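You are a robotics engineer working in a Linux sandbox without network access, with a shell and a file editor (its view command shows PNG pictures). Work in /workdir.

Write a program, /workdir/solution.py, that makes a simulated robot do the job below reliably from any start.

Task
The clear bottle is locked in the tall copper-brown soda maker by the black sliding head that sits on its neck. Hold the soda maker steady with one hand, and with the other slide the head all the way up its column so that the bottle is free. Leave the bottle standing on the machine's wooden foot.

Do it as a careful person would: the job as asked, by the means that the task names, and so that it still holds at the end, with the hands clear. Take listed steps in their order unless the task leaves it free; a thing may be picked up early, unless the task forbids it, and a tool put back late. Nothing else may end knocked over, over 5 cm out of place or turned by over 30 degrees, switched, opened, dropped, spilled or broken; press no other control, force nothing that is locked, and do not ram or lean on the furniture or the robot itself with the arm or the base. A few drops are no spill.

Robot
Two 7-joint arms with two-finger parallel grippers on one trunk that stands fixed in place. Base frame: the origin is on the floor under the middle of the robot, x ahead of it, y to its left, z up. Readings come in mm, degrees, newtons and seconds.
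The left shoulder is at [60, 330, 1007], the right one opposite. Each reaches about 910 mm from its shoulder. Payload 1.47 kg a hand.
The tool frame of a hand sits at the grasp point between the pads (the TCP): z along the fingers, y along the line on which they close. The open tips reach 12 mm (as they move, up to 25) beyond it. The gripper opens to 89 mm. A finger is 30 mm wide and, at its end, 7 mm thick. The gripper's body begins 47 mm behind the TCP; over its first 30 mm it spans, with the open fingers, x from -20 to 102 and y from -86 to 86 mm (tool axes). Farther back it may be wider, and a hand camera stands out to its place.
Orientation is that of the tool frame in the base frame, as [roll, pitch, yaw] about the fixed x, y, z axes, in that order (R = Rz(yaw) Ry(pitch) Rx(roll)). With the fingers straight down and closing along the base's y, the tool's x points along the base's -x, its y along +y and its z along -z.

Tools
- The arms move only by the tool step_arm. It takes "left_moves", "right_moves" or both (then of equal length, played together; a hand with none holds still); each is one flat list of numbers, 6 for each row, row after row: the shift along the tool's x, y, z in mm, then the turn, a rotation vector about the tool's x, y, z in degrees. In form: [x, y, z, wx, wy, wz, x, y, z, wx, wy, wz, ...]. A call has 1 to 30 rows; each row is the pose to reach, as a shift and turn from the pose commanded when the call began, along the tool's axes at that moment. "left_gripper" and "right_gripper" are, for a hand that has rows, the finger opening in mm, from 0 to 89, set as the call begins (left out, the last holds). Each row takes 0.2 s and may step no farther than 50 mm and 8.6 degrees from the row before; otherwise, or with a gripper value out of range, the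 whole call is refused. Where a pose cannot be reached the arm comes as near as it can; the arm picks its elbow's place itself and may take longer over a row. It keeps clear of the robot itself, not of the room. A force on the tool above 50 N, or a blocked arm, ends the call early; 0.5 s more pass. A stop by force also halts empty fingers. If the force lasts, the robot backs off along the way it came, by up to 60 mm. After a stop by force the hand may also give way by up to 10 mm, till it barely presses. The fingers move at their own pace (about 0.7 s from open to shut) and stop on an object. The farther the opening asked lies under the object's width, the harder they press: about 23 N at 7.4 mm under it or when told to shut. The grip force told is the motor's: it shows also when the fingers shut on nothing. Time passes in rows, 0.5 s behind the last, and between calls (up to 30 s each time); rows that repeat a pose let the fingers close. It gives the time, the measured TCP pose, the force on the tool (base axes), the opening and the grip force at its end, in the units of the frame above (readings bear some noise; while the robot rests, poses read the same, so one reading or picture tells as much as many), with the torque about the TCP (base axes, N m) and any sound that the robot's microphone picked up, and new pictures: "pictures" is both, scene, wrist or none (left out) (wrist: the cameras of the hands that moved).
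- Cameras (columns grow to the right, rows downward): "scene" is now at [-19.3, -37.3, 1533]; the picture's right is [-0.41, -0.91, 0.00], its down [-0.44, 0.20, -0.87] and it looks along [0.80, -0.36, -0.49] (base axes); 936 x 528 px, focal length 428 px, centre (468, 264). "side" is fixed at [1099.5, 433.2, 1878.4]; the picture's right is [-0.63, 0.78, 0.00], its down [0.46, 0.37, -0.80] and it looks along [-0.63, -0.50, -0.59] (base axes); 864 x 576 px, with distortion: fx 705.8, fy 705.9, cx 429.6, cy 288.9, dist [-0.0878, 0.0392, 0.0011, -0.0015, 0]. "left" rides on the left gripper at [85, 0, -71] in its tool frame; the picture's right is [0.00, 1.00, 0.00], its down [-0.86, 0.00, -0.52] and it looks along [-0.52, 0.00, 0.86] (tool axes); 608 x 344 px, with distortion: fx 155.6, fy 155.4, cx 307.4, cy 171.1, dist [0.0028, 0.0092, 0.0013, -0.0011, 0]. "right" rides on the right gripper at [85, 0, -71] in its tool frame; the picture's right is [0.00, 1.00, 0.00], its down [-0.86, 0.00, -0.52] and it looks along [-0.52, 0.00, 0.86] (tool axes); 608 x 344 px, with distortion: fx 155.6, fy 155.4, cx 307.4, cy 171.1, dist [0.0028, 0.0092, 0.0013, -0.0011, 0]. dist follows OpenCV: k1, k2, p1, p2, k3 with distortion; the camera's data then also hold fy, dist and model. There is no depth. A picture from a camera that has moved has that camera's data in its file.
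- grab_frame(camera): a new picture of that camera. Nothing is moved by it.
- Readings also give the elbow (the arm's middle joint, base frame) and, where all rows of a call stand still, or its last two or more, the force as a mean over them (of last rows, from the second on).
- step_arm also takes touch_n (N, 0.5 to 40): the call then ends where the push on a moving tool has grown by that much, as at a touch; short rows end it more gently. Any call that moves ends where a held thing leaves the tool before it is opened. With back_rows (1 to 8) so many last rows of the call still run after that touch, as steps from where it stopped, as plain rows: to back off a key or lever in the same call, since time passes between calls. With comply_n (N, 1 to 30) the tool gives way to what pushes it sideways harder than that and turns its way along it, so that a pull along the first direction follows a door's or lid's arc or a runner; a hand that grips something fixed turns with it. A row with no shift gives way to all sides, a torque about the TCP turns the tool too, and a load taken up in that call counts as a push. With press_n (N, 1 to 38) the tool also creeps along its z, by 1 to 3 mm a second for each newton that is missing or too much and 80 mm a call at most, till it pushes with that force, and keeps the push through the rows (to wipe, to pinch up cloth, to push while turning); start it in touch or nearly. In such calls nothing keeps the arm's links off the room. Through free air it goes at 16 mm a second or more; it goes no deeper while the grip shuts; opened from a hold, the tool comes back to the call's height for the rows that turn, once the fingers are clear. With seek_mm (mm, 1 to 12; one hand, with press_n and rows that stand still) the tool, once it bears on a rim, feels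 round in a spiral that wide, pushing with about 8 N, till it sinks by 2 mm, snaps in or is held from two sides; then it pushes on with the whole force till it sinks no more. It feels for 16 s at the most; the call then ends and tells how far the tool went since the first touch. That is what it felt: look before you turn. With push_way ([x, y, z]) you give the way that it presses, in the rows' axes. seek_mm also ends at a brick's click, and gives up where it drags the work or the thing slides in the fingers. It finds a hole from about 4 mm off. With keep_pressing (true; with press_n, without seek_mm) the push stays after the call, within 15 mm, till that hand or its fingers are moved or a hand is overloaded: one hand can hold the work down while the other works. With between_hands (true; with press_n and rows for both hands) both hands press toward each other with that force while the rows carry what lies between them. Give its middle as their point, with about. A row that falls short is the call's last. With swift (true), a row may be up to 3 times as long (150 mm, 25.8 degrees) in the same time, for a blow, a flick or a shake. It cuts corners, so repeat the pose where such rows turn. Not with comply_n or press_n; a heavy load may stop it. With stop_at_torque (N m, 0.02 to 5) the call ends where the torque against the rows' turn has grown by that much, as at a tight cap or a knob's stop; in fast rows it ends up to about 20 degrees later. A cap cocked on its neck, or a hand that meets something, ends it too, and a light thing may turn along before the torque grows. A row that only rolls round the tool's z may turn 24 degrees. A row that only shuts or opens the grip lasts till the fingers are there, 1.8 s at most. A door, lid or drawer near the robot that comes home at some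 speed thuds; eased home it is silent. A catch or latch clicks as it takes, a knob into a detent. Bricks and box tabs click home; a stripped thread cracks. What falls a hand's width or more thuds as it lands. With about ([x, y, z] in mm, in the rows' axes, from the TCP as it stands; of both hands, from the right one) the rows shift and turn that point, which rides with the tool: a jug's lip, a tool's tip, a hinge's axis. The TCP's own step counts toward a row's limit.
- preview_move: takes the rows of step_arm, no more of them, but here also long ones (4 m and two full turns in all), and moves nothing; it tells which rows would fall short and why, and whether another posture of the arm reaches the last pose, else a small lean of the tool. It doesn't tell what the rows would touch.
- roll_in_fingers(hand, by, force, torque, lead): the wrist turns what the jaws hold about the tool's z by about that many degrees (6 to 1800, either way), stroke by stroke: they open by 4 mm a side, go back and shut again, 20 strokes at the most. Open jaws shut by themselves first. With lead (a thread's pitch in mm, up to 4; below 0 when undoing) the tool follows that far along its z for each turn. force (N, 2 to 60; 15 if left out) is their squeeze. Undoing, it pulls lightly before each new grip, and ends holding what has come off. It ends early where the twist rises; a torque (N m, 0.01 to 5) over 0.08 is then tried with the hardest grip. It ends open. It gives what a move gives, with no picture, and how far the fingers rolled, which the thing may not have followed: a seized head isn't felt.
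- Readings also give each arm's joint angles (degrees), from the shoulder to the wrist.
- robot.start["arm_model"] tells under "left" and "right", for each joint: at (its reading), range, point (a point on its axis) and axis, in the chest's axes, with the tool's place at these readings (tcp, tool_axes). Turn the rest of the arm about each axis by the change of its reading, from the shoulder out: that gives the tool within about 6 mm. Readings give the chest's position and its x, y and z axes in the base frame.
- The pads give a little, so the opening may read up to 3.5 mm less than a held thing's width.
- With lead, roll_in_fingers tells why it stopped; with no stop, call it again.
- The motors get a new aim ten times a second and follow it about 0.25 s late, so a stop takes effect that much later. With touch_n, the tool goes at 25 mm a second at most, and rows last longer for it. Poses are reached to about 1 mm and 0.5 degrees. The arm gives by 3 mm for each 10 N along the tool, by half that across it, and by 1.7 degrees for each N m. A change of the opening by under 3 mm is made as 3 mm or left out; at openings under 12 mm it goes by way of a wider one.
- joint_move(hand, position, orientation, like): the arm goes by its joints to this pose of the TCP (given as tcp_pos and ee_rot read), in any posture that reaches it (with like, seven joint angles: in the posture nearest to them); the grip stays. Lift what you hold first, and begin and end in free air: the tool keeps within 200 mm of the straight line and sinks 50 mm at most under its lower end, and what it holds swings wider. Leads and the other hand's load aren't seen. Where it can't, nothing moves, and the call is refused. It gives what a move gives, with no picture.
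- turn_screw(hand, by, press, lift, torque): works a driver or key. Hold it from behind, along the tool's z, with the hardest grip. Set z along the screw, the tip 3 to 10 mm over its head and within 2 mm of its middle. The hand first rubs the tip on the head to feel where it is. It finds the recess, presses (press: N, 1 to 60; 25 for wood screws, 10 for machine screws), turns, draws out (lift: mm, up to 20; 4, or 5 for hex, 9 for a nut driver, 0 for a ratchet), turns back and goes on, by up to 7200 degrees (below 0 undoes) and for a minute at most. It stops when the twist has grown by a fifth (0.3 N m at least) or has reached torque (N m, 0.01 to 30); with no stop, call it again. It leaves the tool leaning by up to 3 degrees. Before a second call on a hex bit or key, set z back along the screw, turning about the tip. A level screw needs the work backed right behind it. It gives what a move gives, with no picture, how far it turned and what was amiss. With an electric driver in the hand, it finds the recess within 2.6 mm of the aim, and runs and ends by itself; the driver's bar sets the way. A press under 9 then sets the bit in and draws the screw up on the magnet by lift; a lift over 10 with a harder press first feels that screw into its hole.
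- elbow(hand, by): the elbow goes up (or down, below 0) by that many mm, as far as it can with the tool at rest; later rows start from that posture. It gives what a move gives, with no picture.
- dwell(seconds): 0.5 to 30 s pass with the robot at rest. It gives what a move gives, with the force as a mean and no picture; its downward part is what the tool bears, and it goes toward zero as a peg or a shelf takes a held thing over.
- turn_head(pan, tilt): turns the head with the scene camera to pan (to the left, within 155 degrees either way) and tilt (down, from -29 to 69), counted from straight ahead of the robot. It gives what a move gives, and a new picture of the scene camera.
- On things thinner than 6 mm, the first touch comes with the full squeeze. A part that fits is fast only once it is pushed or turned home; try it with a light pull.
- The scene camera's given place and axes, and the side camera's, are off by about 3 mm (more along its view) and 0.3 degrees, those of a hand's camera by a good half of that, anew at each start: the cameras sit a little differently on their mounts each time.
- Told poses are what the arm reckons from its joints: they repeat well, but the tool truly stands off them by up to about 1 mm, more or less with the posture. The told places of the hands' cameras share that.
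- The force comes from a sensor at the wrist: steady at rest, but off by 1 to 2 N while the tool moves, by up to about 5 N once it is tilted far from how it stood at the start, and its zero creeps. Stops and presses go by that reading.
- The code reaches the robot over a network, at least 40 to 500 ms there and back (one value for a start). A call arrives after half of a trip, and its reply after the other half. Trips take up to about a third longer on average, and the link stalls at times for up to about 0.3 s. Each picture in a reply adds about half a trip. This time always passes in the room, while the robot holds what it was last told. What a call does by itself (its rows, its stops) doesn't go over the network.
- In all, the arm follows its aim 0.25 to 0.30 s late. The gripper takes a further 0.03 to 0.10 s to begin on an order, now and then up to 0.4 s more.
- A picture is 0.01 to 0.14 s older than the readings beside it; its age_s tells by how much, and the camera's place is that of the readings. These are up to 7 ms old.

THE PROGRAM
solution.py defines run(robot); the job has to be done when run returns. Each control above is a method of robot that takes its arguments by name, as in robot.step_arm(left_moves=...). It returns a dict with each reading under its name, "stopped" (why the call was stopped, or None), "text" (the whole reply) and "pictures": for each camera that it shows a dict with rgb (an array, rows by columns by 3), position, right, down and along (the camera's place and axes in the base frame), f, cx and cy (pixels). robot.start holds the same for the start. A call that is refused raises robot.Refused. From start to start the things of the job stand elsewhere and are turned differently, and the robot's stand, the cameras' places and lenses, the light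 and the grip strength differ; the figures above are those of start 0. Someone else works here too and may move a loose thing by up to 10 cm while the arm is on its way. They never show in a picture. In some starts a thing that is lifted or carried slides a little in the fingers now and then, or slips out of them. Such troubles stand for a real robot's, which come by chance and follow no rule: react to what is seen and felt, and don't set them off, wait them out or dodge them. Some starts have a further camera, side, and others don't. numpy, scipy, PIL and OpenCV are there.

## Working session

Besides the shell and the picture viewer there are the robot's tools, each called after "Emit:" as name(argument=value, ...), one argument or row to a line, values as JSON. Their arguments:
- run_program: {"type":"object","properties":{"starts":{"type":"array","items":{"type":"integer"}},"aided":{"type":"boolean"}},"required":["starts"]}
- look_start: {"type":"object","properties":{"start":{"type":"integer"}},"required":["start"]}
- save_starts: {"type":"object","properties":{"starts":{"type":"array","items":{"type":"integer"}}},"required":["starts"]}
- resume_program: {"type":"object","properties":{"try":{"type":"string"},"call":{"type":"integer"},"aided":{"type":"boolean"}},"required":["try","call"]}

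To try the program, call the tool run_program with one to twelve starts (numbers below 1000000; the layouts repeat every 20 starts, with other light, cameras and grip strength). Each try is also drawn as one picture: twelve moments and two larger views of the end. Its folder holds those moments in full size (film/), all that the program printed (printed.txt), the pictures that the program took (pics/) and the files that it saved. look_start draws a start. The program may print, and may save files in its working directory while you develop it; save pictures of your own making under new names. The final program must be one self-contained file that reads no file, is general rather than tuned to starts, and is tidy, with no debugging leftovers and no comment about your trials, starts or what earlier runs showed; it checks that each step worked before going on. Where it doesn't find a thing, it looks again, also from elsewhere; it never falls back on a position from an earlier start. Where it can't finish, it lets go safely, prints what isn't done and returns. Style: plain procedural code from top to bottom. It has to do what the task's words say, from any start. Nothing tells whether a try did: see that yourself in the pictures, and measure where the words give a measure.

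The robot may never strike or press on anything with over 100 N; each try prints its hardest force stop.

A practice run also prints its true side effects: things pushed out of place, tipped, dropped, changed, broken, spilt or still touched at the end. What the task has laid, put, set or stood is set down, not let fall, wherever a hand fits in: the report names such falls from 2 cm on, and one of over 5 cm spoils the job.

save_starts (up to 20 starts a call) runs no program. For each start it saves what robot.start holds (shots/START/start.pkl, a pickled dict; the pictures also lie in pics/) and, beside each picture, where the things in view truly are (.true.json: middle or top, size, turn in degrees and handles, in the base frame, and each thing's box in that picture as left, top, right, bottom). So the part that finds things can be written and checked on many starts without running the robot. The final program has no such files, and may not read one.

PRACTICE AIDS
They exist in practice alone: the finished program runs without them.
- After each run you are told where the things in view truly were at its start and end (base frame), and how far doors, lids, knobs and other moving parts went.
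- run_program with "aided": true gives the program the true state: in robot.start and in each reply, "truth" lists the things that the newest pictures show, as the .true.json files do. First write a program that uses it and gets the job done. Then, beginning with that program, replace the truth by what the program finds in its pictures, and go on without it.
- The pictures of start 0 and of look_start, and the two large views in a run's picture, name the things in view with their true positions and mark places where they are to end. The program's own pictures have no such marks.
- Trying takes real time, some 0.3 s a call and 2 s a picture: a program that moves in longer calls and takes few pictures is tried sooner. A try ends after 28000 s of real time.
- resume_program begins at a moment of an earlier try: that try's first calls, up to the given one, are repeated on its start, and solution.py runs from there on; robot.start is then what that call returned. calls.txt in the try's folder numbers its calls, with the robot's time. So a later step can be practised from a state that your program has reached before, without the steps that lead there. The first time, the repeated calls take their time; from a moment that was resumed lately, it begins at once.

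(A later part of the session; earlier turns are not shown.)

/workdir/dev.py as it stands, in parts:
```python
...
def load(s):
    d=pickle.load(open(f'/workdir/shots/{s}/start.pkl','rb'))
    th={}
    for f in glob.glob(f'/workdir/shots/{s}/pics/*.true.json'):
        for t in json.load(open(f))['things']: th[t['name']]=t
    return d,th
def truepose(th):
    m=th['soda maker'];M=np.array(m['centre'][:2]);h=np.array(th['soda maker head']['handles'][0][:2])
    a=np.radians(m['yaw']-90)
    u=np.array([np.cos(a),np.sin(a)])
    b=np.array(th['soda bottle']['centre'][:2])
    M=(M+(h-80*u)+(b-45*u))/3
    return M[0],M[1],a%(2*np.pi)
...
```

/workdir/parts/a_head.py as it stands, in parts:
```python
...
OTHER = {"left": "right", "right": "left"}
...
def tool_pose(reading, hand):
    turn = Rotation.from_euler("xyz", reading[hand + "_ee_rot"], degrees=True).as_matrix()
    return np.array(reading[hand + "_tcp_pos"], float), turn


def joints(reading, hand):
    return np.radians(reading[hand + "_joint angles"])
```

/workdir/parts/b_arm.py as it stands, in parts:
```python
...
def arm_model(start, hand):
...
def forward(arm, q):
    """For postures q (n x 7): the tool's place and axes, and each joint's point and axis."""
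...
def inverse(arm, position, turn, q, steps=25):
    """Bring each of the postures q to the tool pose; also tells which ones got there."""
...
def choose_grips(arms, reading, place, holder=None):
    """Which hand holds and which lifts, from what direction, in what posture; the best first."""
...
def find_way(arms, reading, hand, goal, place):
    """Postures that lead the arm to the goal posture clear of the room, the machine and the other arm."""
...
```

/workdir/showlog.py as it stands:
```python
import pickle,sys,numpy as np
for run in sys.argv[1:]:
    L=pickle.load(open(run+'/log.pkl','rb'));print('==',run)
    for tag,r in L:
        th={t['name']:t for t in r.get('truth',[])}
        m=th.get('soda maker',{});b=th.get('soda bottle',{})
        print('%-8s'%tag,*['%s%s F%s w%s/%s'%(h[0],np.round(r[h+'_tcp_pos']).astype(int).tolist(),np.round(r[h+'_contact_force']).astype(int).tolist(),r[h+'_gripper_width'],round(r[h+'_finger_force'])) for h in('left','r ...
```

Emit:
run_program(
  starts=[3,9,17,5],
  aided=true,
)

```text
start 3: the program ran to its end; ended at 62 s after 30 calls; force stops 0; side effects: none; picture: runs/004_start3/film.png
truly, at the start (base frame, mm): soda maker middle [782.0, -13.0, 1144.0], turned -105.0 degrees; soda maker head middle [749.0, -4.0, 1158.0], slid to 152.0 (shut 0.0, open 155.0); soda bottle middle [738.0, -1.0, 1028.0], turned -15.0 degrees
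truly, at the end (base frame, mm): soda maker middle [781.0, -12.0, 1144.0], turned -107.0 degrees; soda maker head middle [749.0, -2.0, 1310.0], slid to 0.1 (shut 0.0, open 155.0); soda bottle middle [738.0, 1.0, 1028.0], turned -17.0 degrees; gas button middle [757.0, -5.0, 1341.0], slid to -0.0 (shut 0.0, open 6.0); toaster lever middle [831.0, -410.0, 1036.0], slid to -0.0 (shut 0.0, open 76.0); dishwasher stop cock middle [1074.0, -210.0, 1090.0], turned to 0.0 degrees (shut 0.0, open 90.0); toaster middle [862.0, -410.0, 1005.0], turned -90.0 degrees; toaster browning dial middle [722.0, -440.0, 948.0], turned to 100.0 degrees (shut 0.0, open 250.0); sponge middle [620.0, 130.0, 926.0]; toaster plug middle [1138.0, -350.0, 1060.0], turned -90.0 degrees; toaster cord middle [1083.0, -362.0, 940.0]
truly, parts that move: soda maker head slides from 0 (shut) to 155 (open) mm: 152 at the start, -0 to 152 on the way, 0.1 at the end; toaster browning dial turns from 0 (shut) to 250 (open) degrees: 100 at the start, 100 to 100 on the way, 100 at the end; toaster lever slides from 0 (shut) to 76 (open) mm: -0 at the start, -0 to -0 on the way, -0 at the end; gas button slides from 0 (shut) to 6 (open) mm: -0 at the start, -0 to -0 on the way, -0 at the end; dishwasher stop cock turns from 0 (shut) to 90 (open) degrees: 0 at the start, 0 to 0 on the way, 0 at the end; dishwasher program dial turns from 0 (shut) to 240 (open) degrees: 0 at the start, 0 to 0 on the way, 0 at the end; dishwasher power button slides from 0 (shut) to 2 (open) mm: -0 at the start, -0 to -0 on the way, -0 at the end
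{'cost': np.float64(6.523363277060894), 'holder': 'right', 'lifter': 'left', 'hold_slant': np.float64(1.3089969389957472), 'tab_slant': np.float64(-0.20943951023931956), 'roll': -1, 'right': array([-0.80595207,  0.86094725,  1.33435378,  1.51201617,  0.544873  ,
        0.47994953, -1.47028012]), 'left': array([ 0.55556995,  0.01934374, -0.10793891,  2.40447126, -0.03145601,
       -0.85323488, -1.54803645])}
hop right [  25.  -22.  -26.   95.  -10.  116. -128.] [24.8, -21.9, -26.0, 95.5, -10.2, 115.9, -128.2] 5.9 None
hop right [ -12.   -9.   -7.   79.   14.  102. -104.] [-13.0, -9.2, -6.3, 78.7, 13.6, 102.0, -104.4] 7.4 None
hop right [-39.  11.  31.  71.  33.  70. -88.] [-36.9, 11.4, 28.5, 70.3, 33.3, 70.5, -88.3] 9.1 None
hop right [-46.  49.  76.  87.  31.  27. -84.] [-46.5, 49.4, 76.8, 87.0, 31.3, 27.0, -84.4] 10.9 None
hop left [  83.  -34.  -24.  109.  -26.   72. -130.] [80.9, -33.7, -23.4, 109.3, -24.6, 72.0, -130.5] 12.9 None
hop left [  69.  -23.  -16.  121.  -22.   25. -118.] [68.0, -22.6, -15.5, 120.9, -21.4, 25.9, -118.4] 14.6 None
hop left [  49.  -13.  -10.  131.  -15.  -14. -103.] [49.4, -12.5, -10.5, 130.5, -17.6, -13.9, -100.1] 16.2 None
hop left [ 32.   1.  -6. 138.  -2. -49. -89.] [104.7, 25.6, -94.0, 136.0, -18.9, -53.2, -51.8] 18.6 None
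end t 62.0 None []
    left [594.5, 63.8, 1310.0] [-89.8, -0.1, -116.8] F [0.6, -0.5, -0.8] M [-0.06, -0.1, 0.02] w 44.9 0.1 [134.4, 16.3, -126.2, 118.5, -41.0, -30.0, -39.0]
    right [771.8, -144.8, 1153.3] [-174.1, -78.4, 54.6] F [-1.5, 0.7, 0.6] M [-0.1, -0.02, -0.24] w 88.8 0.1 [-44.0, 49.8, 75.5, 84.2, 30.9, 28.4, -82.6]
       soda maker [781.0, -12.0, 1144.0] -107.0 0 None       soda maker head [749.0, -2.0, 1310.0] None None 0.1       soda bottle [738.0, 1.0, 1028.0] -17.0 0 None

start 9: the program crashed; ended at 16 s after 9 calls; force stops 0; side effects: none; picture: runs/004_start9/film.png
truly, at the start (base frame, mm): soda maker middle [739.0, -194.0, 1144.0], turned -89.0 degrees; soda maker head middle [705.0, -194.0, 1158.0], slid to 152.0 (shut 0.0, open 155.0); soda bottle middle [694.0, -194.0, 1028.0], turned 1.0 degrees; gas button middle [714.0, -194.0, 1189.0], slid to -0.0 (shut 0.0, open 6.0); sponge middle [620.0, 80.0, 926.0]
truly, at the end (base frame, mm): soda maker middle [739.0, -194.0, 1144.0], turned -89.0 degrees; soda maker head middle [705.0, -194.0, 1158.0], slid to 152.0 (shut 0.0, open 155.0); soda bottle middle [694.0, -194.0, 1028.0], turned 1.0 degrees; gas button middle [714.0, -194.0, 1189.0], slid to -0.0 (shut 0.0, open 6.0); toaster lever middle [831.0, -460.0, 1036.0], slid to -0.0 (shut 0.0, open 76.0); toaster cancel button middle [725.0, -430.0, 948.0], slid to -0.0 (shut 0.0, open 2.0); toaster middle [862.0, -460.0, 1005.0], turned -90.0 degrees; toaster browning dial middle [722.0, -490.0, 948.0], turned to 100.0 degrees (shut 0.0, open 250.0); dishwasher stop cock middle [1074.0, -260.0, 1090.0], turned to 0.0 degrees (shut 0.0, open 90.0); toaster plug middle [1138.0, -400.0, 1060.0], turned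 -90.0 degrees; toaster cord middle [1083.0, -412.0, 940.0]; baby bottle middle [630.0, -680.0, 992.0], turned -90.0 degrees; sponge middle [620.0, 80.0, 926.0]
truly, parts that move: soda maker head slides from 0 (shut) to 155 (open) mm: 152 at the start, 152 to 152 on the way, 152 at the end; gas button slides from 0 (shut) to 6 (open) mm: -0 at the start, -0 to -0 on the way, -0 at the end; toaster cancel button slides from 0 (shut) to 2 (open) mm: -0 at the start, -0 to -0 on the way, -0 at the end; toaster browning dial turns from 0 (shut) to 250 (open) degrees: 100 at the start, 100 to 100 on the way, 100 at the end; toaster lever slides from 0 (shut) to 76 (open) mm: -0 at the start, -0 to -0 on the way, -0 at the end; dishwasher stop cock turns from 0 (shut) to 90 (open) degrees: 0 at the start, 0 to 0 on the way, 0 at the end
{'cost': np.float64(8.790310358830663), 'holder': 'right', 'lifter': 'left', 'hold_slant': np.float64(1.2217304763960306), 'tab_slant': np.float64(-0.20943951023931956), 'roll': -1, 'right': array([-0.91928218,  0.97149862,  1.19778059,  1.1287529 ,  0.47795115,
        1.15995865, -1.51246616]), 'left': array([ 0.81133567,  0.21887038,  0.23515188,  1.79384999, -1.96692355,
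        0.94863655,  0.54606759])}
hop right [-58. -17.  31.  85.  22. 120. 130.] [-55.3, -16.9, 29.5, 85.4, 21.6, 119.5, 130.4] 5.0 None
hop right [-61.  -0.  37.  72.  24. 120. 100.] [-51.6, -0.1, 27.5, 72.3, 23.9, 120.1, 100.0] 6.5 None
hop right [-61.  13.  43.  63.  22. 113.  63.] [-58.2, 13.2, 40.0, 62.4, 22.4, 113.3, 62.5] 8.1 None
hop right [-58.  25.  51.  59.  20.  99.  18.] [-55.0, 24.6, 45.3, 58.0, 22.1, 100.2, 17.2] 9.9 None
hop right [-55.  39.  59.  60.  22.  83. -33.] [-54.2, 39.1, 57.5, 59.5, 22.7, 83.5, -33.0] 11.8 None
hop right [-53.  56.  69.  65.  27.  66. -87.] [-52.5, 56.1, 69.0, 64.2, 26.6, 66.7, -86.5] 13.7 None
hop left [  98.  -25.  -33.   89.  -59.   96. -107.] [93.6, -24.0, -31.6, 89.1, -57.3, 94.4, -107.5] 15.4 None
Traceback (most recent call last):
  File "solution.py", line 299, in run
    r=travel(robot,arms,r,L,plan[L],place)
  File "solution.py", line 289, in travel
    r=robot.joint_move(hand=hand,position=p[0].tolist(),orientation=Rotation.from_matrix(R[0]).as_euler('xyz',degrees=True).tolist(),like=np.degrees(way[k]).tolist())
Refused: it found no way there; nothing moved

start 17: the program ran to its end; ended at 60 s after 30 calls; force stops 0; side effects: none; picture: runs/004_start17/film.png
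truly, at the start (base frame, mm): soda maker middle [711.0, -240.0, 1144.0], turned -83.0 degrees; soda maker head middle [678.0, -244.0, 1158.0], slid to 152.0 (shut 0.0, open 155.0); soda bottle middle [667.0, -246.0, 1028.0], turned 7.0 degrees; gas button middle [687.0, -243.0, 1189.0], slid to -0.0 (shut 0.0, open 6.0); sponge middle [670.0, 130.0, 926.0]
truly, at the end (base frame, mm): soda maker middle [709.0, -240.0, 1144.0], turned -84.0 degrees; soda maker head middle [675.0, -243.0, 1310.0], slid to 0.1 (shut 0.0, open 155.0); soda bottle middle [664.0, -244.0, 1028.0], turned 6.0 degrees; gas button middle [684.0, -243.0, 1341.0], slid to -0.0 (shut 0.0, open 6.0); toaster lever middle [881.0, -410.0, 1036.0], slid to -0.0 (shut 0.0, open 76.0); toaster cancel button middle [775.0, -380.0, 948.0], slid to -0.0 (shut 0.0, open 2.0); toaster browning dial middle [772.0, -440.0, 948.0], turned to 100.0 degrees (shut 0.0, open 250.0); toaster middle [912.0, -410.0, 1005.0], turned -90.0 degrees; baby bottle middle [680.0, -630.0, 992.0], turned -90.0 degrees; bottle warmer middle [844.0, -690.0, 957.0], turned -90.0 degrees; empty baby bottle middle [680.0, -720.0, 992.0], turned -90.0 degrees; dishwasher stop cock middle [1124.0, -210.0, 1090.0], turned to 0.0 degrees (shut 0.0, open 90.0); toaster cord middle [1133.0, -362.0, 940.0]
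truly, parts that move: soda maker head slides from 0 (shut) to 155 (open) mm: 152 at the start, -0 to 152 on the way, 0.1 at the end; gas button slides from 0 (shut) to 6 (open) mm: -0 at the start, -0 to -0 on the way, -0 at the end; toaster lever slides from 0 (shut) to 76 (open) mm: -0 at the start, -0 to -0 on the way, -0 at the end; toaster browning dial turns from 0 (shut) to 250 (open) degrees: 100 at the start, 100 to 100 on the way, 100 at the end; bottle warmer switch turns from -10 (shut) to 10 (open) degrees: -10 at the start, -10 to -10 on the way, -10 at the end; dishwasher stop cock turns from 0 (shut) to 90 (open) degrees: 0 at the start, 0 to 0 on the way, 0 at the end; dishwasher program dial turns from 0 (shut) to 240 (open) degrees: 0 at the start, 0 to 0 on the way, 0 at the end; toaster cancel button slides from 0 (shut) to 2 (open) mm: -0 at the start, -0 to -0 on the way, -0 at the end
{'cost': np.float64(13.704504718222239), 'holder': 'right', 'lifter': 'left', 'hold_slant': np.float64(1.2217304763960306), 'tab_slant': np.float64(-0.4188790204786391), 'roll': -1, 'right': array([-0.63803132,  0.92092068,  0.52651528,  0.76993693,  0.94698034,
        1.61369936, -1.62567987]), 'left': array([ 0.06235717,  0.53756259,  1.27014505,  1.79949795, -2.25219905,
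        1.21953444,  0.37323433])}
hop right [  28.  -14.  -25.   75.   -5.  114. -131.] [28.9, -14.1, -26.1, 74.8, -4.8, 113.5, -130.6] 5.4 None
hop right [ -21.   -3.  -20.   59.   11.  111. -115.] [-19.4, -3.3, -21.4, 58.5, 11.5, 111.4, -114.6] 7.3 None
hop right [-44.  10.  -4.  50.  28. 107. -99.] [-43.7, 10.5, -4.7, 49.7, 28.7, 107.0, -99.1] 8.6 None
hop right [-37.  53.  30.  44.  54.  92. -93.] [-36.6, 52.6, 30.2, 44.4, 54.1, 92.3, -93.3] 10.4 None
hop left [-69. -17.  84.  87. -50. 102. 109.] [-69.6, -19.8, 82.1, 87.5, -47.8, 100.4, 108.1] 12.8 None
hop left [-42.   1.  98.  99. -92.  95.  66.] [-40.1, 1.4, 96.2, 98.8, -92.8, 95.3, 65.8] 14.5 None
hop left [ -13.   20.   91.  107. -112.   85.   37.] [-12.2, 16.6, 88.9, 107.0, -109.4, 82.4, 37.3] 16.0 None
hop left [   4.   31.   73.  103. -129.   70.   21.] [5.2, 28.3, 69.5, 103.0, -127.4, 67.9, 22.8] 17.2 None
end t 59.8 None []
    left [510.2, -212.5, 1312.9] [-90.0, 0.0, -106.9] F [0.2, 0.0, 0.3] M [0.03, 0.04, -0.01] w 44.7 0.1 [7.5, 24.8, 70.4, 84.7, -115.2, 60.6, 3.7]
    right [739.5, -361.0, 1152.4] [-174.3, -78.4, 71.5] F [0.6, 0.1, 0.7] M [-0.09, 0.06, 0.04] w 88.7 0.1 [-36.0, 52.7, 31.4, 44.3, 53.9, 91.5, -91.5]
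       soda maker [709.0, -240.0, 1144.0] -84.0 0 None       soda maker head [675.0, -243.0, 1310.0] None None 0.1       soda bottle [664.0, -244.0, 1028.0] 6.0 0 None

start 5: the program ran to its end; ended at 64 s after 28 calls; force stops 0; side effects: none; picture: runs/004_start5/film.png
truly, at the start (base frame, mm): soda maker middle [630.0, -68.0, 1144.0], turned -19.0 degrees; soda maker head middle [619.0, -100.0, 1158.0], slid to 152.0 (shut 0.0, open 155.0); soda bottle middle [615.0, -111.0, 1028.0], turned 70.0 degrees; gas button middle [622.0, -92.0, 1189.0], slid to -0.0 (shut 0.0, open 6.0)
truly, at the end (base frame, mm): soda maker middle [629.0, -71.0, 1144.0], turned -18.0 degrees; soda maker head middle [619.0, -103.0, 1310.0], slid to 0.2 (shut 0.0, open 155.0); soda bottle middle [616.0, -114.0, 1028.0], turned 72.0 degrees; gas button middle [622.0, -95.0, 1341.0], slid to -0.0 (shut 0.0, open 6.0); sponge middle [620.0, 130.0, 926.0]; dishwasher power button middle [532.0, 0.0, 771.0], slid to -0.0 (shut 0.0, open 2.0); toaster lever middle [831.0, -410.0, 1036.0], slid to -0.0 (shut 0.0, open 76.0); dishwasher program dial middle [523.0, -60.0, 777.0], turned to 0.0 degrees (shut 0.0, open 240.0); toaster cancel button middle [725.0, -380.0, 948.0], slid to -0.0 (shut 0.0, open 2.0); toaster browning dial middle [722.0, -440.0, 948.0], turned to 100.0 degrees (shut 0.0, open 250.0)
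truly, parts that move: soda maker head slides from 0 (shut) to 155 (open) mm: 152 at the start, -0 to 152 on the way, 0.2 at the end; gas button slides from 0 (shut) to 6 (open) mm: -0 at the start, -0 to -0 on the way, -0 at the end; dishwasher power button slides from 0 (shut) to 2 (open) mm: -0 at the start, -0 to -0 on the way, -0 at the end; dishwasher program dial turns from 0 (shut) to 240 (open) degrees: 0 at the start, 0 to 0 on the way, 0 at the end; toaster cancel button slides from 0 (shut) to 2 (open) mm: -0 at the start, -0 to -0 on the way, -0 at the end; toaster browning dial turns from 0 (shut) to 250 (open) degrees: 100 at the start, 100 to 100 on the way, 100 at the end; dishwasher start button slides from 0 (shut) to 2 (open) mm: -0 at the start, -0 to -0 on the way, -0 at the end; toaster lever slides from 0 (shut) to 76 (open) mm: -0 at the start, -0 to -0 on the way, -0 at the end
{'cost': np.float64(1.7576853580897853), 'holder': 'left', 'lifter': 'right', 'hold_slant': np.float64(-2.181661564992912), 'tab_slant': np.float64(0.0), 'roll': -1, 'left': array([ 0.88622152, -0.30293062, -0.55049611,  2.24792969,  1.69983119,
        0.53077641, -2.03316611]), 'right': array([ 0.4865887 , -0.01354832, -0.87168202,  2.07868324,  1.53606608,
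        1.61281635, -0.49976112])}
hop left [  61.  -55.  -41.  122.    9.   84. -133.] [52.9, -49.6, -38.8, 121.1, 15.3, 85.7, -138.7] 6.0 None
hop left [  51.  -45.  -37.  137.   53.   50. -130.] [51.1, -44.8, -37.4, 136.6, 53.1, 50.4, -130.3] 7.7 None
hop left [  51.  -17.  -32.  129.   97.   30. -116.] [48.4, -16.9, -29.5, 128.9, 98.0, 31.2, -116.5] 9.5 None
hop right [  54.  -38.  -59.  106.   13.   98. -108.] [54.0, -37.6, -58.6, 105.8, 13.1, 97.7, -108.4] 11.4 None
hop right [ 46. -26. -64. 111.  56.  92. -67.] [46.1, -26.3, -64.0, 110.7, 56.0, 91.5, -66.7] 13.2 None
hop right [ 28.  -1. -50. 119.  88.  92. -29.] [28.8, -0.9, -50.7, 119.3, 88.0, 92.1, -28.6] 15.1 None
end t 63.5 None []
    left [573.0, 96.9, 1153.7] [174.9, -78.5, -49.3] F [-0.5, -0.3, 0.9] M [0.13, 0.02, 0.11] w 88.9 0.0 [45.3, -14.5, -27.3, 126.8, 98.3, 33.5, -114.7]
    right [564.6, -257.1, 1309.8] [-90.0, 0.0, -18.9] F [0.3, -0.1, 0.3] M [-0.05, 0.03, 0.02] w 44.5 0.1 [27.4, -6.8, -44.7, 104.3, 85.6, 87.4, -9.5]
       soda maker [629.0, -71.0, 1144.0] -18.0 0 None       soda maker head [619.0, -103.0, 1310.0] None None 0.2       soda bottle [616.0, -114.0, 1028.0] 72.0 0 None
```

```bash
cd /workdir; python3 showlog.py runs/004_start{3,17,5}
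```

```text
== runs/004_start3
head     l[327, 330, 1229] F[0, 0, 0] w88.8/0 r[327, -330, 1229] F[0, 0, 0] w88.8/0 [782, -13, 1144] 0 152.0 
standoff l[587, 68, 1168] F[0, 0, -1] w24.0/0 r[766, -152, 1149] F[-2, 1, 1] w88.8/0 [782, -13, 1144] 0 152.0 
hold60   l[587, 68, 1168] F[0, 0, -1] w24.0/0 r[806, -84, 1132] F[-2, 0, 1] w88.8/0 [782, -13, 1144] 0 152.0 
hold0    l[587, 68, 1168] F[0, 0, -1] w24.0/0 r[835, -33, 1119] F[-2, 1, 1] w88.8/0 [782, -13, 1144] 0 152.0 
gripped  l[587, 68, 1168] F[0, 0, -1] w24.0/0 r[835, -34, 1119] F[-1, -2, 1] w66.5/24 [781, -13, 1144] 0 152.0 
tab35    l[654, 34, 1167] F[0, 0, -1] w24.0/0 r[835, -34, 1119] F[-2, -1, 1] w66.5/24 [781, -13, 1144] 0 152.0 
tab0     l[685, 19, 1169] F[0, 0, 0] w24.0/0 r[834, -34, 1119] F[-4, -2, 1] w66.5/24 [780, -12, 1144] 0 152.0 
pinched  l[685, 18, 1167] F[0, 2, -1] w10.0/24 r[834, -33, 1119] F[-2, -1, 1] w66.5/25 [780, -12, 1144] 0 151.9 
preload  l[683, 18, 1167] F[-4, 2, -2] w10.0/25 r[833, -33, 1118] F[6, 2, 12] w66.5/24 [779, -12, 1144] 0 151.9 
lift10   l[683, 19, 1174] F[-3, 1, -12] w10.0/25 r[833, -33, 1118] F[3, 2, 10] w66.5/24 [778, -12, 1144] 0 144.5 
lift10   l[683, 18, 1184] F[-4, 2, -13] w10.0/25 r[833, -33, 1118] F[4, 0, 12] w66.5/24 [778, -12, 1144] 0 134.6 
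lift20   l[683, 19, 1204] F[-4, 1, -12] w10.0/25 r[833, -33, 1118] F[5, 2, 11] w66.5/24 [778, -11, 1144] 0 114.6 
lift50   l[683, 19, 1257] F[0, -1, -13] w10.0/25 r[832, -33, 1118] F[-1, -1, 11] w66.5/24 [778, -11, 1144] 0 61.7 
lift50   l[683, 20, 1306] F[-1, 1, -13] w10.0/25 r[832, -33, 1118] F[-1, -1, 11] w66.5/24 [778, -11, 1144] 0 11.9 
top      l[684, 19, 1320] F[2, 0, -10] w10.0/24 r[832, -33, 1117] F[-4, -1, 1] w66.5/24 [777, -11, 1145] 0 -0.0 stopped in row 16 (left hand): the force on the tool changed by as much as was asked; the commanded pose now lies on the row's line, as far along as the tool got
relax    l[683, 20, 1318] F[1, -2, 4] w10.0/25 r[831, -32, 1117] F[-4, 4, 1] w66.0/24 [777, -10, 1144] 0 0.0 
open     l[682, 20, 1318] F[0, -1, -1] w44.9/0 r[832, -32, 1117] F[-2, 2, 1] w66.0/23 [777, -10, 1144] 0 0.0 
back     l[595, 65, 1309] F[0, 0, 0] w44.9/0 r[832, -32, 1117] F[-1, 3, 1] w66.0/24 [777, -11, 1144] 0 0.1 
unload   l[595, 64, 1310] F[1, 0, -1] w44.9/0 r[836, -34, 1117] F[-3, 0, -16] w66.5/24 [781, -12, 1144] 0 0.1 
open     l[594, 64, 1310] F[1, -1, 0] w44.9/0 r[836, -34, 1118] F[-2, 1, 1] w88.8/0 [781, -12, 1144] 0 0.1 
back     l[595, 64, 1310] F[1, 0, -1] w44.9/0 r[772, -145, 1153] F[-2, 1, 1] w88.8/0 [781, -12, 1144] 0 0.1 
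end      l[594, 64, 1310] F[1, 0, -1] w44.9/0 r[772, -145, 1153] F[-2, 1, 1] w88.8/0 [781, -12, 1144] 0 0.1 
== runs/004_start17
head     l[433, 330, 1229] F[0, 0, 0] w88.7/0 r[327, -330, 1230] F[0, 0, 0] w88.7/0 [711, -240, 1144] 0 152.0 
standoff l[502, -211, 1168] F[0, 0, 0] w24.1/0 r[737, -372, 1149] F[0, 0, 0] w88.7/0 [711, -240, 1144] 0 152.0 
hold60   l[502, -210, 1168] F[0, 0, 0] w24.1/0 r[754, -296, 1132] F[0, -1, 0] w88.7/0 [711, -240, 1144] 0 152.0 
hold0    l[502, -211, 1168] F[0, 0, 0] w24.1/0 r[767, -241, 1120] F[2, -3, 2] w88.7/0 [711, -240, 1144] 0 152.0 
gripped  l[502, -211, 1168] F[0, 0, 0] w24.1/0 r[768, -240, 1119] F[1, -2, 0] w67.6/28 [710, -239, 1144] 0 152.0 
tab35    l[574, -232, 1168] F[0, -1, 0] w24.1/0 r[767, -239, 1119] F[2, -1, 0] w67.6/28 [710, -239, 1144] 0 152.0 
tab0     l[608, -242, 1168] F[0, 0, 0] w24.1/0 r[767, -239, 1119] F[1, -1, 0] w67.3/28 [709, -239, 1144] 0 152.0 
pinched  l[608, -242, 1168] F[0, 2, 0] w9.9/28 r[767, -239, 1119] F[4, -3, 1] w67.3/28 [709, -239, 1144] 0 151.9 
preload  l[606, -242, 1168] F[-3, 0, 0] w9.9/28 r[765, -239, 1118] F[11, 0, 12] w67.6/27 [708, -239, 1144] 0 151.9 
lift10   l[606, -242, 1169] F[-5, 3, -10] w9.9/28 r[765, -239, 1118] F[8, -2, 14] w67.9/28 [707, -239, 1144] 0 151.9 
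lift10   l[606, -243, 1177] F[-6, 3, -12] w9.9/27 r[765, -239, 1118] F[7, -2, 14] w67.9/28 [707, -240, 1144] 0 143.3 
lift20   l[605, -243, 1197] F[-4, 0, -12] w9.9/28 r[764, -238, 1118] F[6, 0, 10] w67.9/28 [706, -240, 1144] 0 123.3 
lift50   l[605, -244, 1247] F[-2, -2, -12] w9.9/28 r[764, -238, 1117] F[3, 0, 10] w67.9/28 [706, -240, 1144] 0 73.3 
lift50   l[605, -243, 1300] F[-4, 0, -12] w9.9/28 r[764, -237, 1116] F[6, 1, 9] w67.6/28 [706, -240, 1144] 0 20.2 
top      l[606, -243, 1322] F[1, -2, -7] w9.9/28 r[764, -237, 1116] F[-3, -2, 1] w67.6/28 [705, -240, 1145] 1 -0.0 stopped in row 17 (left hand): the force on the tool changed by as much as was asked; the commanded pose now lies on the row's line, as far along as the tool got
relax    l[603, -242, 1320] F[0, -4, 5] w9.9/28 r[763, -236, 1116] F[-2, 0, 0] w67.3/27 [704, -239, 1144] 0 0.0 
open     l[603, -241, 1320] F[0, 0, 0] w44.4/0 r[763, -236, 1116] F[-2, 1, 0] w67.3/28 [705, -238, 1144] 0 0.1 
back     l[511, -212, 1312] F[0, 0, 0] w44.4/0 r[764, -236, 1116] F[-2, 2, 0] w67.3/27 [705, -238, 1144] 0 0.1 
unload   l[510, -212, 1313] F[0, 0, 0] w44.7/0 r[768, -238, 1116] F[-2, 2, -9] w67.3/27 [709, -240, 1145] 1 0.1 
open     l[510, -212, 1313] F[0, 0, 0] w44.7/0 r[768, -238, 1116] F[0, 0, 0] w88.7/0 [709, -240, 1144] 0 0.1 
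back     l[510, -212, 1313] F[0, 0, 0] w44.7/0 r[739, -361, 1152] F[0, 0, 0] w88.7/0 [709, -240, 1144] 0 0.1 
end      l[510, -212, 1313] F[0, 0, 0] w44.7/0 r[740, -361, 1152] F[1, 0, 1] w88.7/0 [709, -240, 1144] 0 0.1 
== runs/004_start5
head     l[327, 330, 1229] F[0, 0, 0] w88.9/0 r[327, -330, 1229] F[0, 0, 0] w88.9/0 [630, -68, 1144] 0 152.0 
standoff l[565, 102, 1148] F[-1, 0, 1] w88.9/0 r[562, -266, 1169] F[0, 0, 0] w24.2/0 [630, -68, 1144] 0 152.0 
hold60   l[611, 39, 1132] F[0, 0, 1] w88.9/0 r[562, -266, 1169] F[0, 0, 0] w24.2/0 [630, -68, 1144] 0 152.0 
hold0    l[645, -8, 1120] F[0, 0, 1] w88.9/0 r[562, -266, 1169] F[0, 0, 0] w24.2/0 [630, -68, 1144] 0 152.0 
gripped  l[646, -5, 1120] F[1, 3, 2] w66.7/27 r[562, -266, 1169] F[0, 0, 0] w24.2/0 [630, -69, 1144] 0 152.0 
tab35    l[646, -5, 1120] F[1, 2, 2] w66.7/28 r[586, -195, 1168] F[0, 0, 0] w24.2/0 [630, -69, 1144] 0 152.0 
tab0     l[646, -6, 1120] F[3, 2, 2] w66.7/27 r[598, -161, 1168] F[0, 0, 0] w24.2/0 [630, -69, 1144] 0 152.0 
pinched  l[646, -6, 1120] F[1, 3, 2] w66.7/28 r[598, -161, 1168] F[1, 0, 0] w10.1/28 [630, -69, 1144] 0 151.7 
preload  l[646, -7, 1120] F[-2, 6, 13] w66.7/27 r[598, -162, 1168] F[1, -3, 0] w10.1/28 [629, -70, 1144] 0 151.7 
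lift10   l[646, -8, 1120] F[0, 6, 12] w66.7/28 r[597, -162, 1174] F[0, -2, -12] w10.1/27 [629, -71, 1144] 0 145.6 
lift10   l[646, -8, 1120] F[-1, 5, 12] w66.7/27 r[597, -163, 1184] F[-1, -3, -12] w10.1/28 [629, -71, 1144] 0 135.0 
lift20   l[646, -8, 1120] F[-1, 5, 12] w66.7/28 r[598, -163, 1206] F[0, -3, -11] w10.1/28 [629, -71, 1144] 0 113.7 
lift50   l[646, -9, 1119] F[1, 4, 12] w66.7/28 r[598, -163, 1257] F[0, -4, -12] w10.1/28 [629, -71, 1144] 0 62.5 
lift50   l[646, -10, 1118] F[2, 2, 11] w66.7/27 r[598, -163, 1308] F[0, -2, -12] w10.1/28 [629, -72, 1144] 0 11.9 
top      l[646, -10, 1118] F[-1, 0, 1] w66.7/28 r[598, -161, 1321] F[1, 0, -10] w10.1/28 [629, -71, 1145] 0 -0.0 stopped in row 14 (right hand): the force on the tool changed by as much as was asked; the commanded pose now lies on the row's line, as far along as the tool got
relax    l[646, -12, 1118] F[0, -4, 1] w66.3/27 r[597, -164, 1319] F[3, -1, 5] w10.1/28 [628, -73, 1144] 0 0.0 
open     l[646, -11, 1118] F[-1, -3, 1] w66.3/26 r[597, -164, 1319] F[0, 0, 0] w44.5/0 [629, -73, 1144] 0 0.2 
back     l[646, -11, 1118] F[-1, -3, 1] w66.3/26 r[564, -257, 1310] F[0, 0, 0] w44.5/0 [629, -73, 1144] 0 0.2 
unload   l[646, -8, 1118] F[-3, -3, -8] w66.3/26 r[565, -257, 1310] F[0, 0, 0] w44.5/0 [630, -70, 1144] 0 0.2 
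open     l[646, -9, 1118] F[0, 0, 1] w88.9/0 r[565, -257, 1310] F[0, 0, 0] w44.5/0 [629, -71, 1144] 0 0.2 
back     l[573, 97, 1153] F[0, 0, 1] w88.9/0 r[565, -257, 1310] F[0, 0, 0] w44.5/0 [629, -71, 1144] 0 0.2 
end      l[573, 97, 1154] F[0, 0, 1] w88.9/0 r[565, -257, 1310] F[0, 0, 0] w44.5/0 [629, -71, 1144] 0 0.2 
```

View /workdir/runs/004_start9/film.png

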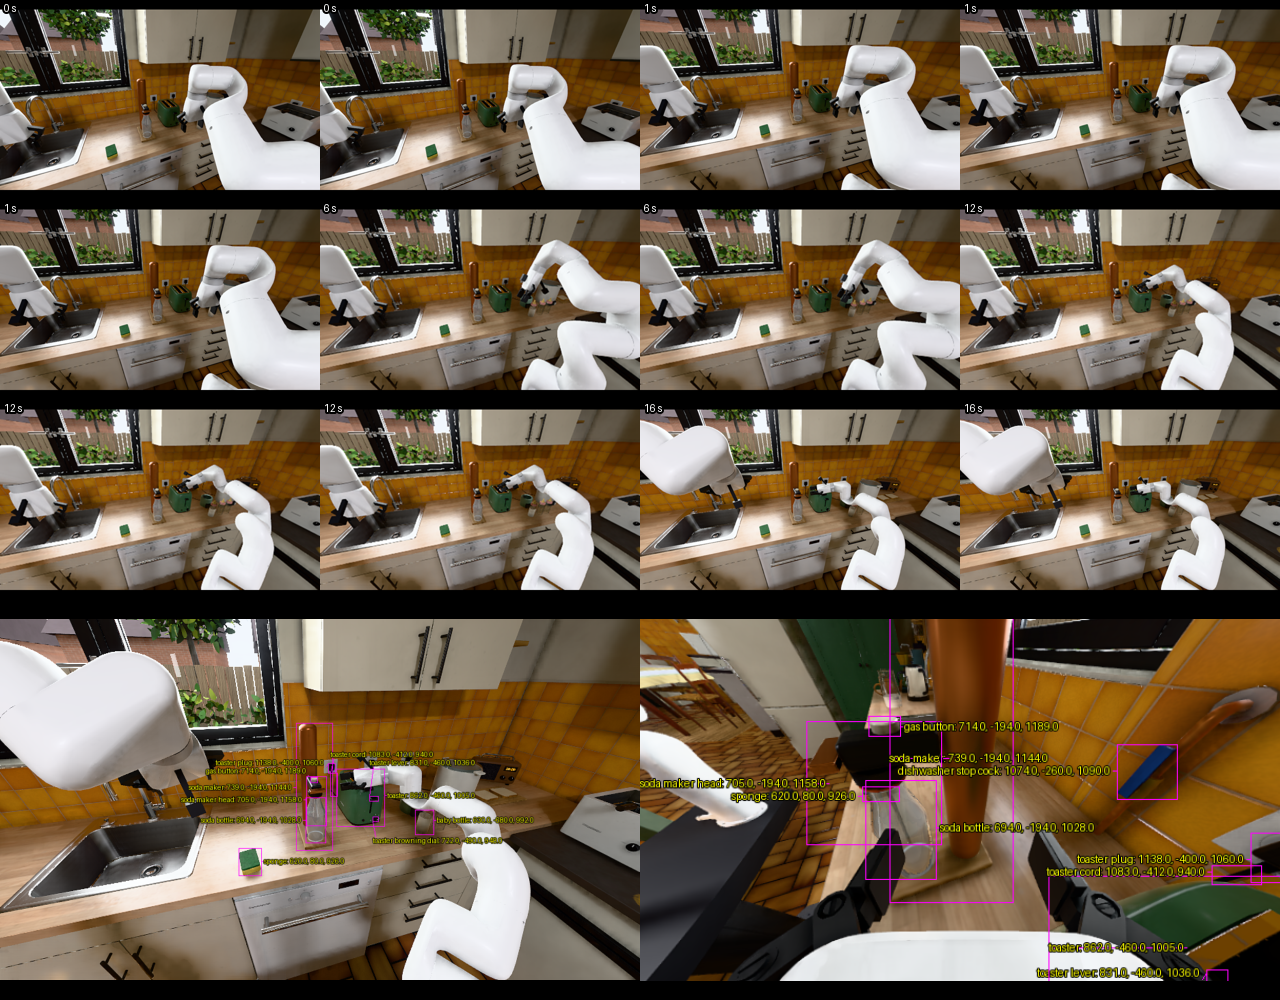

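```bash
cd /workdir; cat runs/004_start9/calls.txt; cat parts/a_head.py parts/b_arm.py > solution.py; cat >> solution.py <<'E'
def run(robot):
    np.set_printoptions(linewidth=200,suppress=True)
    import pickle
    r=robot.start
    print(r.keys())
    arms={h:arm_model(r,h) for h in OTHER} if 'arm_model' in r else None
    arm=arms['left']
    now=joints(r,'left');goal=np.array([ 0.81133567,  0.21887038,  0.23515188,  1.79384999, -1.96692355,0.94863655,  0.54606759])
    for sh in (0.5,0.4,0.33,0.25,0.15):
        q=now+sh*(goal-now)
        p,R,_,_=forward(arm,q[None])
        try:
            r=robot.joint_move(hand='left',position=p[0].tolist(),orientation=Rotation.from_matrix(R[0]).as_euler('xyz',degrees=True).tolist(),like=np.degrees(q).tolist())
            print(sh,np.degrees(q).round(),p.round(),r['left_joint angles'])
            p,R,_,_=forward(arm,now[None])
            r=robot.joint_move(hand='left',position=p[0].tolist(),orientation=Rotation.from_matrix(R[0]).as_euler('xyz',degrees=True).tolist(),like=np.degrees(now).tolist())
            print('  back',np.degrees(now).round(),r['left_joint angles'])
        except robot.Refused as e: print(sh,np.degrees(q).round(),p.round(),e)
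E
python3 - <<'E'
from dev import *
exec(open('parts/a_head.py').read()+open('parts/b_arm.py').read())
np.set_printoptions(linewidth=200,suppress=True)
d,th=load(9);p=truepose(th);place=np.array([739,-194,910,np.radians(181),0])
arms={h:arm_model(d,h) for h in OTHER}
r=dict(d);r['right_joint angles']=[-52.5, 56.1, 69.0, 64.2, 26.6, 66.7, -86.5]
w=find_way(arms,r,'left',np.array([ 0.81133567,  0.21887038,  0.23515188,  1.79384999, -1.96692355,0.94863655,  0.54606759]),place)
P,R,_,_=forward(arms['left'],w)
for k in range(0,25,2): print(k,np.degrees(w[k]).round(),P[k].round(),R[k][:,2].round(2))
E
```

```text
1 1.2 s turn_head
2 5.0 s joint_move
3 6.5 s joint_move
4 8.1 s joint_move
5 9.9 s joint_move
6 11.8 s joint_move
7 13.7 s joint_move
8 15.4 s joint_move
0 [ 102.  -43.  -51.   82.  -39.  122. -143.] [ 434.  330. 1229.] [ 0.  0. -1.]
2 [ 102.  -37.  -45.   84.  -45.  113. -131.] [ 454.  275. 1267.] [ 0.26  0.1  -0.96]
4 [ 100.  -31.  -39.   87.  -52.  104. -119.] [ 465.  213. 1305.] [ 0.5   0.16 -0.85]
6 [  98.  -25.  -33.   89.  -59.   96. -107.] [ 467.  150. 1339.] [ 0.7   0.19 -0.69]
8 [ 94. -21. -27.  91. -67.  88. -93.] [ 462.   91. 1365.] [ 0.84  0.18 -0.51]
10 [ 89. -17. -21.  94. -74.  81. -78.] [ 456.   38. 1382.] [ 0.93  0.14 -0.34]
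12 [ 84. -13. -16.  96. -81.  76. -63.] [ 452.   -8. 1388.] [ 0.98  0.1  -0.18]
14 [ 77.  -9. -10.  98. -88.  70. -47.] [ 453.  -47. 1381.] [ 1.    0.05 -0.05]
16 [ 71.  -6.  -5.  99. -94.  66. -31.] [ 459.  -82. 1362.] [ 1.   -0.    0.03]
18 [  64.   -2.    0.  101. -100.   63.  -15.] [ 472. -112. 1329.] [ 1.   -0.05  0.08]
20 [  58.    3.    5.  102. -105.   60.    1.] [ 490. -137. 1284.] [ 0.99 -0.1   0.08]
22 [  52.    7.    9.  102. -109.   57.   16.] [ 510. -157. 1230.] [ 0.99 -0.15  0.05]
24 [  46.   13.   13.  103. -113.   54.   31.] [ 529. -170. 1168.] [ 0.98 -0.19 -0.  ]
```

Emit:
resume_program(
  try="004_start9",
  call=8,
)

```text
start 9: the program ran to its end; ended at 25 s after 8 calls; force stops 0; side effects: none; picture: runs/005_start9/film.png
truly, at the start (base frame, mm): soda maker middle [739.0, -194.0, 1144.0], turned -89.0 degrees; soda maker head middle [705.0, -194.0, 1158.0], slid to 152.0 (shut 0.0, open 155.0); soda bottle middle [694.0, -194.0, 1028.0], turned 1.0 degrees; gas button middle [714.0, -194.0, 1189.0], slid to -0.0 (shut 0.0, open 6.0); sponge middle [620.0, 80.0, 926.0]
truly, at the end (base frame, mm): soda maker middle [739.0, -194.0, 1144.0], turned -89.0 degrees; soda maker head middle [705.0, -194.0, 1158.0], slid to 152.0 (shut 0.0, open 155.0); soda bottle middle [694.0, -194.0, 1028.0], turned 1.0 degrees; gas button middle [714.0, -194.0, 1189.0], slid to -0.0 (shut 0.0, open 6.0); toaster lever middle [831.0, -460.0, 1036.0], slid to -0.0 (shut 0.0, open 76.0); toaster cancel button middle [725.0, -430.0, 948.0], slid to -0.0 (shut 0.0, open 2.0); toaster middle [862.0, -460.0, 1005.0], turned -90.0 degrees; toaster browning dial middle [722.0, -490.0, 948.0], turned to 100.0 degrees (shut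 0.0, open 250.0); dishwasher stop cock middle [1074.0, -260.0, 1090.0], turned to 0.0 degrees (shut 0.0, open 90.0); toaster plug middle [1138.0, -400.0, 1060.0], turned -90.0 degrees; toaster cord middle [1083.0, -412.0, 940.0]; baby bottle middle [630.0, -680.0, 992.0], turned -90.0 degrees; sponge middle [620.0, 80.0, 926.0]
truly, parts that move: soda maker head slides from 0 (shut) to 155 (open) mm: 152 at the start, 152 to 152 on the way, 152 at the end; gas button slides from 0 (shut) to 6 (open) mm: -0 at the start, -0 to -0 on the way, -0 at the end; toaster cancel button slides from 0 (shut) to 2 (open) mm: -0 at the start, -0 to -0 on the way, -0 at the end; toaster browning dial turns from 0 (shut) to 250 (open) degrees: 100 at the start, 100 to 100 on the way, 100 at the end; toaster lever slides from 0 (shut) to 76 (open) mm: -0 at the start, -0 to -0 on the way, -0 at the end; dishwasher stop cock turns from 0 (shut) to 90 (open) degrees: 0 at the start, 0 to 0 on the way, 0 at the end
dict_keys(['stopped', 'text', 'clock', 'left_tcp_pos', 'left_ee_rot', 'left_contact_force', 'left_moment', 'left_gripper_width', 'left_finger_force', 'left_joint angles', 'left_elbow', 'right_tcp_pos', 'right_ee_rot', 'right_contact_force', 'right_moment', 'right_gripper_width', 'right_finger_force', 'right_joint angles', 'right_elbow', 'chest position', 'chest axes', 'head pan, tilt', 'pictures', 'arm_model'])
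0.5 [ 70.  -6.  -9.  96. -85.  74. -38.] [[ 499.   -5. 1356.]] it found no way there; nothing moved
0.4 [ 75.  -9. -14.  95. -79.  78. -52.] [[ 492.   33. 1369.]] it found no way there; nothing moved
0.33 [ 78. -12. -17.  94. -76.  81. -62.] [[ 487.   58. 1372.]] [75.6, -11.8, -14.8, 93.7, -75.0, 80.6, -61.7]
  back [  94.  -24.  -32.   89.  -57.   94. -108.] [92.1, -23.8, -30.8, 89.4, -56.7, 93.8, -107.8]
0.25 [ 82. -15. -20.  93. -71.  84. -73.] [[ 482.   85. 1371.]] [81.8, -14.7, -20.3, 92.4, -71.0, 84.3, -72.8]
  back [  94.  -24.  -32.   89.  -57.   94. -108.] [92.3, -24.0, -31.0, 89.4, -56.6, 93.8, -107.8]
0.15 [ 87. -19. -25.  91. -66.  88. -87.] [[ 476.  116. 1362.]] [84.6, -18.1, -23.7, 91.0, -64.7, 87.9, -87.1]
  back [  94.  -24.  -32.   89.  -57.   94. -108.] [92.4, -23.8, -31.0, 89.2, -56.6, 93.9, -107.8]
```

```bash
cd /workdir; cat parts/a_head.py parts/b_arm.py > solution.py; cat >> solution.py <<'E'
def truth_place(r):
    th={t['name']:t for t in r['truth']}
    m=th['soda maker'];a=np.radians(m['yaw']-90)
    return np.array([m['centre'][0],m['centre'][1],910,a%(2*np.pi),152-th['soda maker head']['now']])
def run(robot):
    np.set_printoptions(linewidth=200,suppress=True)
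    r=robot.start;arms={h:arm_model(r,h) for h in OTHER};place=truth_place(r)
    plan=choose_grips(arms,r,place)[0]
    for hand in plan['holder'],plan['lifter']:
        arm=arms[hand]
        way=find_way(arms,r,hand,plan[hand],place)
        way=np.array([np.interp(np.linspace(0,24,49),np.arange(25),way[:,j]) for j in range(7)]).T
        P,R,pts,_=forward(arm,way)
        q=way[:1];sim=[q[0]]
        for k in range(1,49): q,_=inverse(arm,P[k],R[k],q);sim.append(q[0])
        sim=np.array(sim);spts=forward(arm,sim)[2]
        for a in (0,16,32):
            p0,R0=tool_pose(r,hand)
            rows=[np.r_[R0.T@(P[k]-p0),Rotation.from_matrix(R0.T@R[k]).as_rotvec(degrees=True)] for k in range(a+1,a+17)]
            try: r=robot.step_arm(**{hand+'_moves':np.ravel(rows).tolist()})
            except robot.Refused as e: print(e);return
            k=a+16
            print(hand,np.degrees(way[k]).round(),np.degrees(sim[k]).round(),np.round(r[hand+'_joint angles']),'elbow off',np.linalg.norm(pts[k,3]-r[hand+'_elbow']).round(),np.linalg.norm(spts[k,3]-r[hand+'_elbow']).round(),'tcp off',np.linalg.norm(P[k]-r[hand+'_tcp_pos']).round(),r['clock'],r['stopped'],[l for l in r['text'].split('\n') if 'short' in l])
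E
```

```text
(no output)
```

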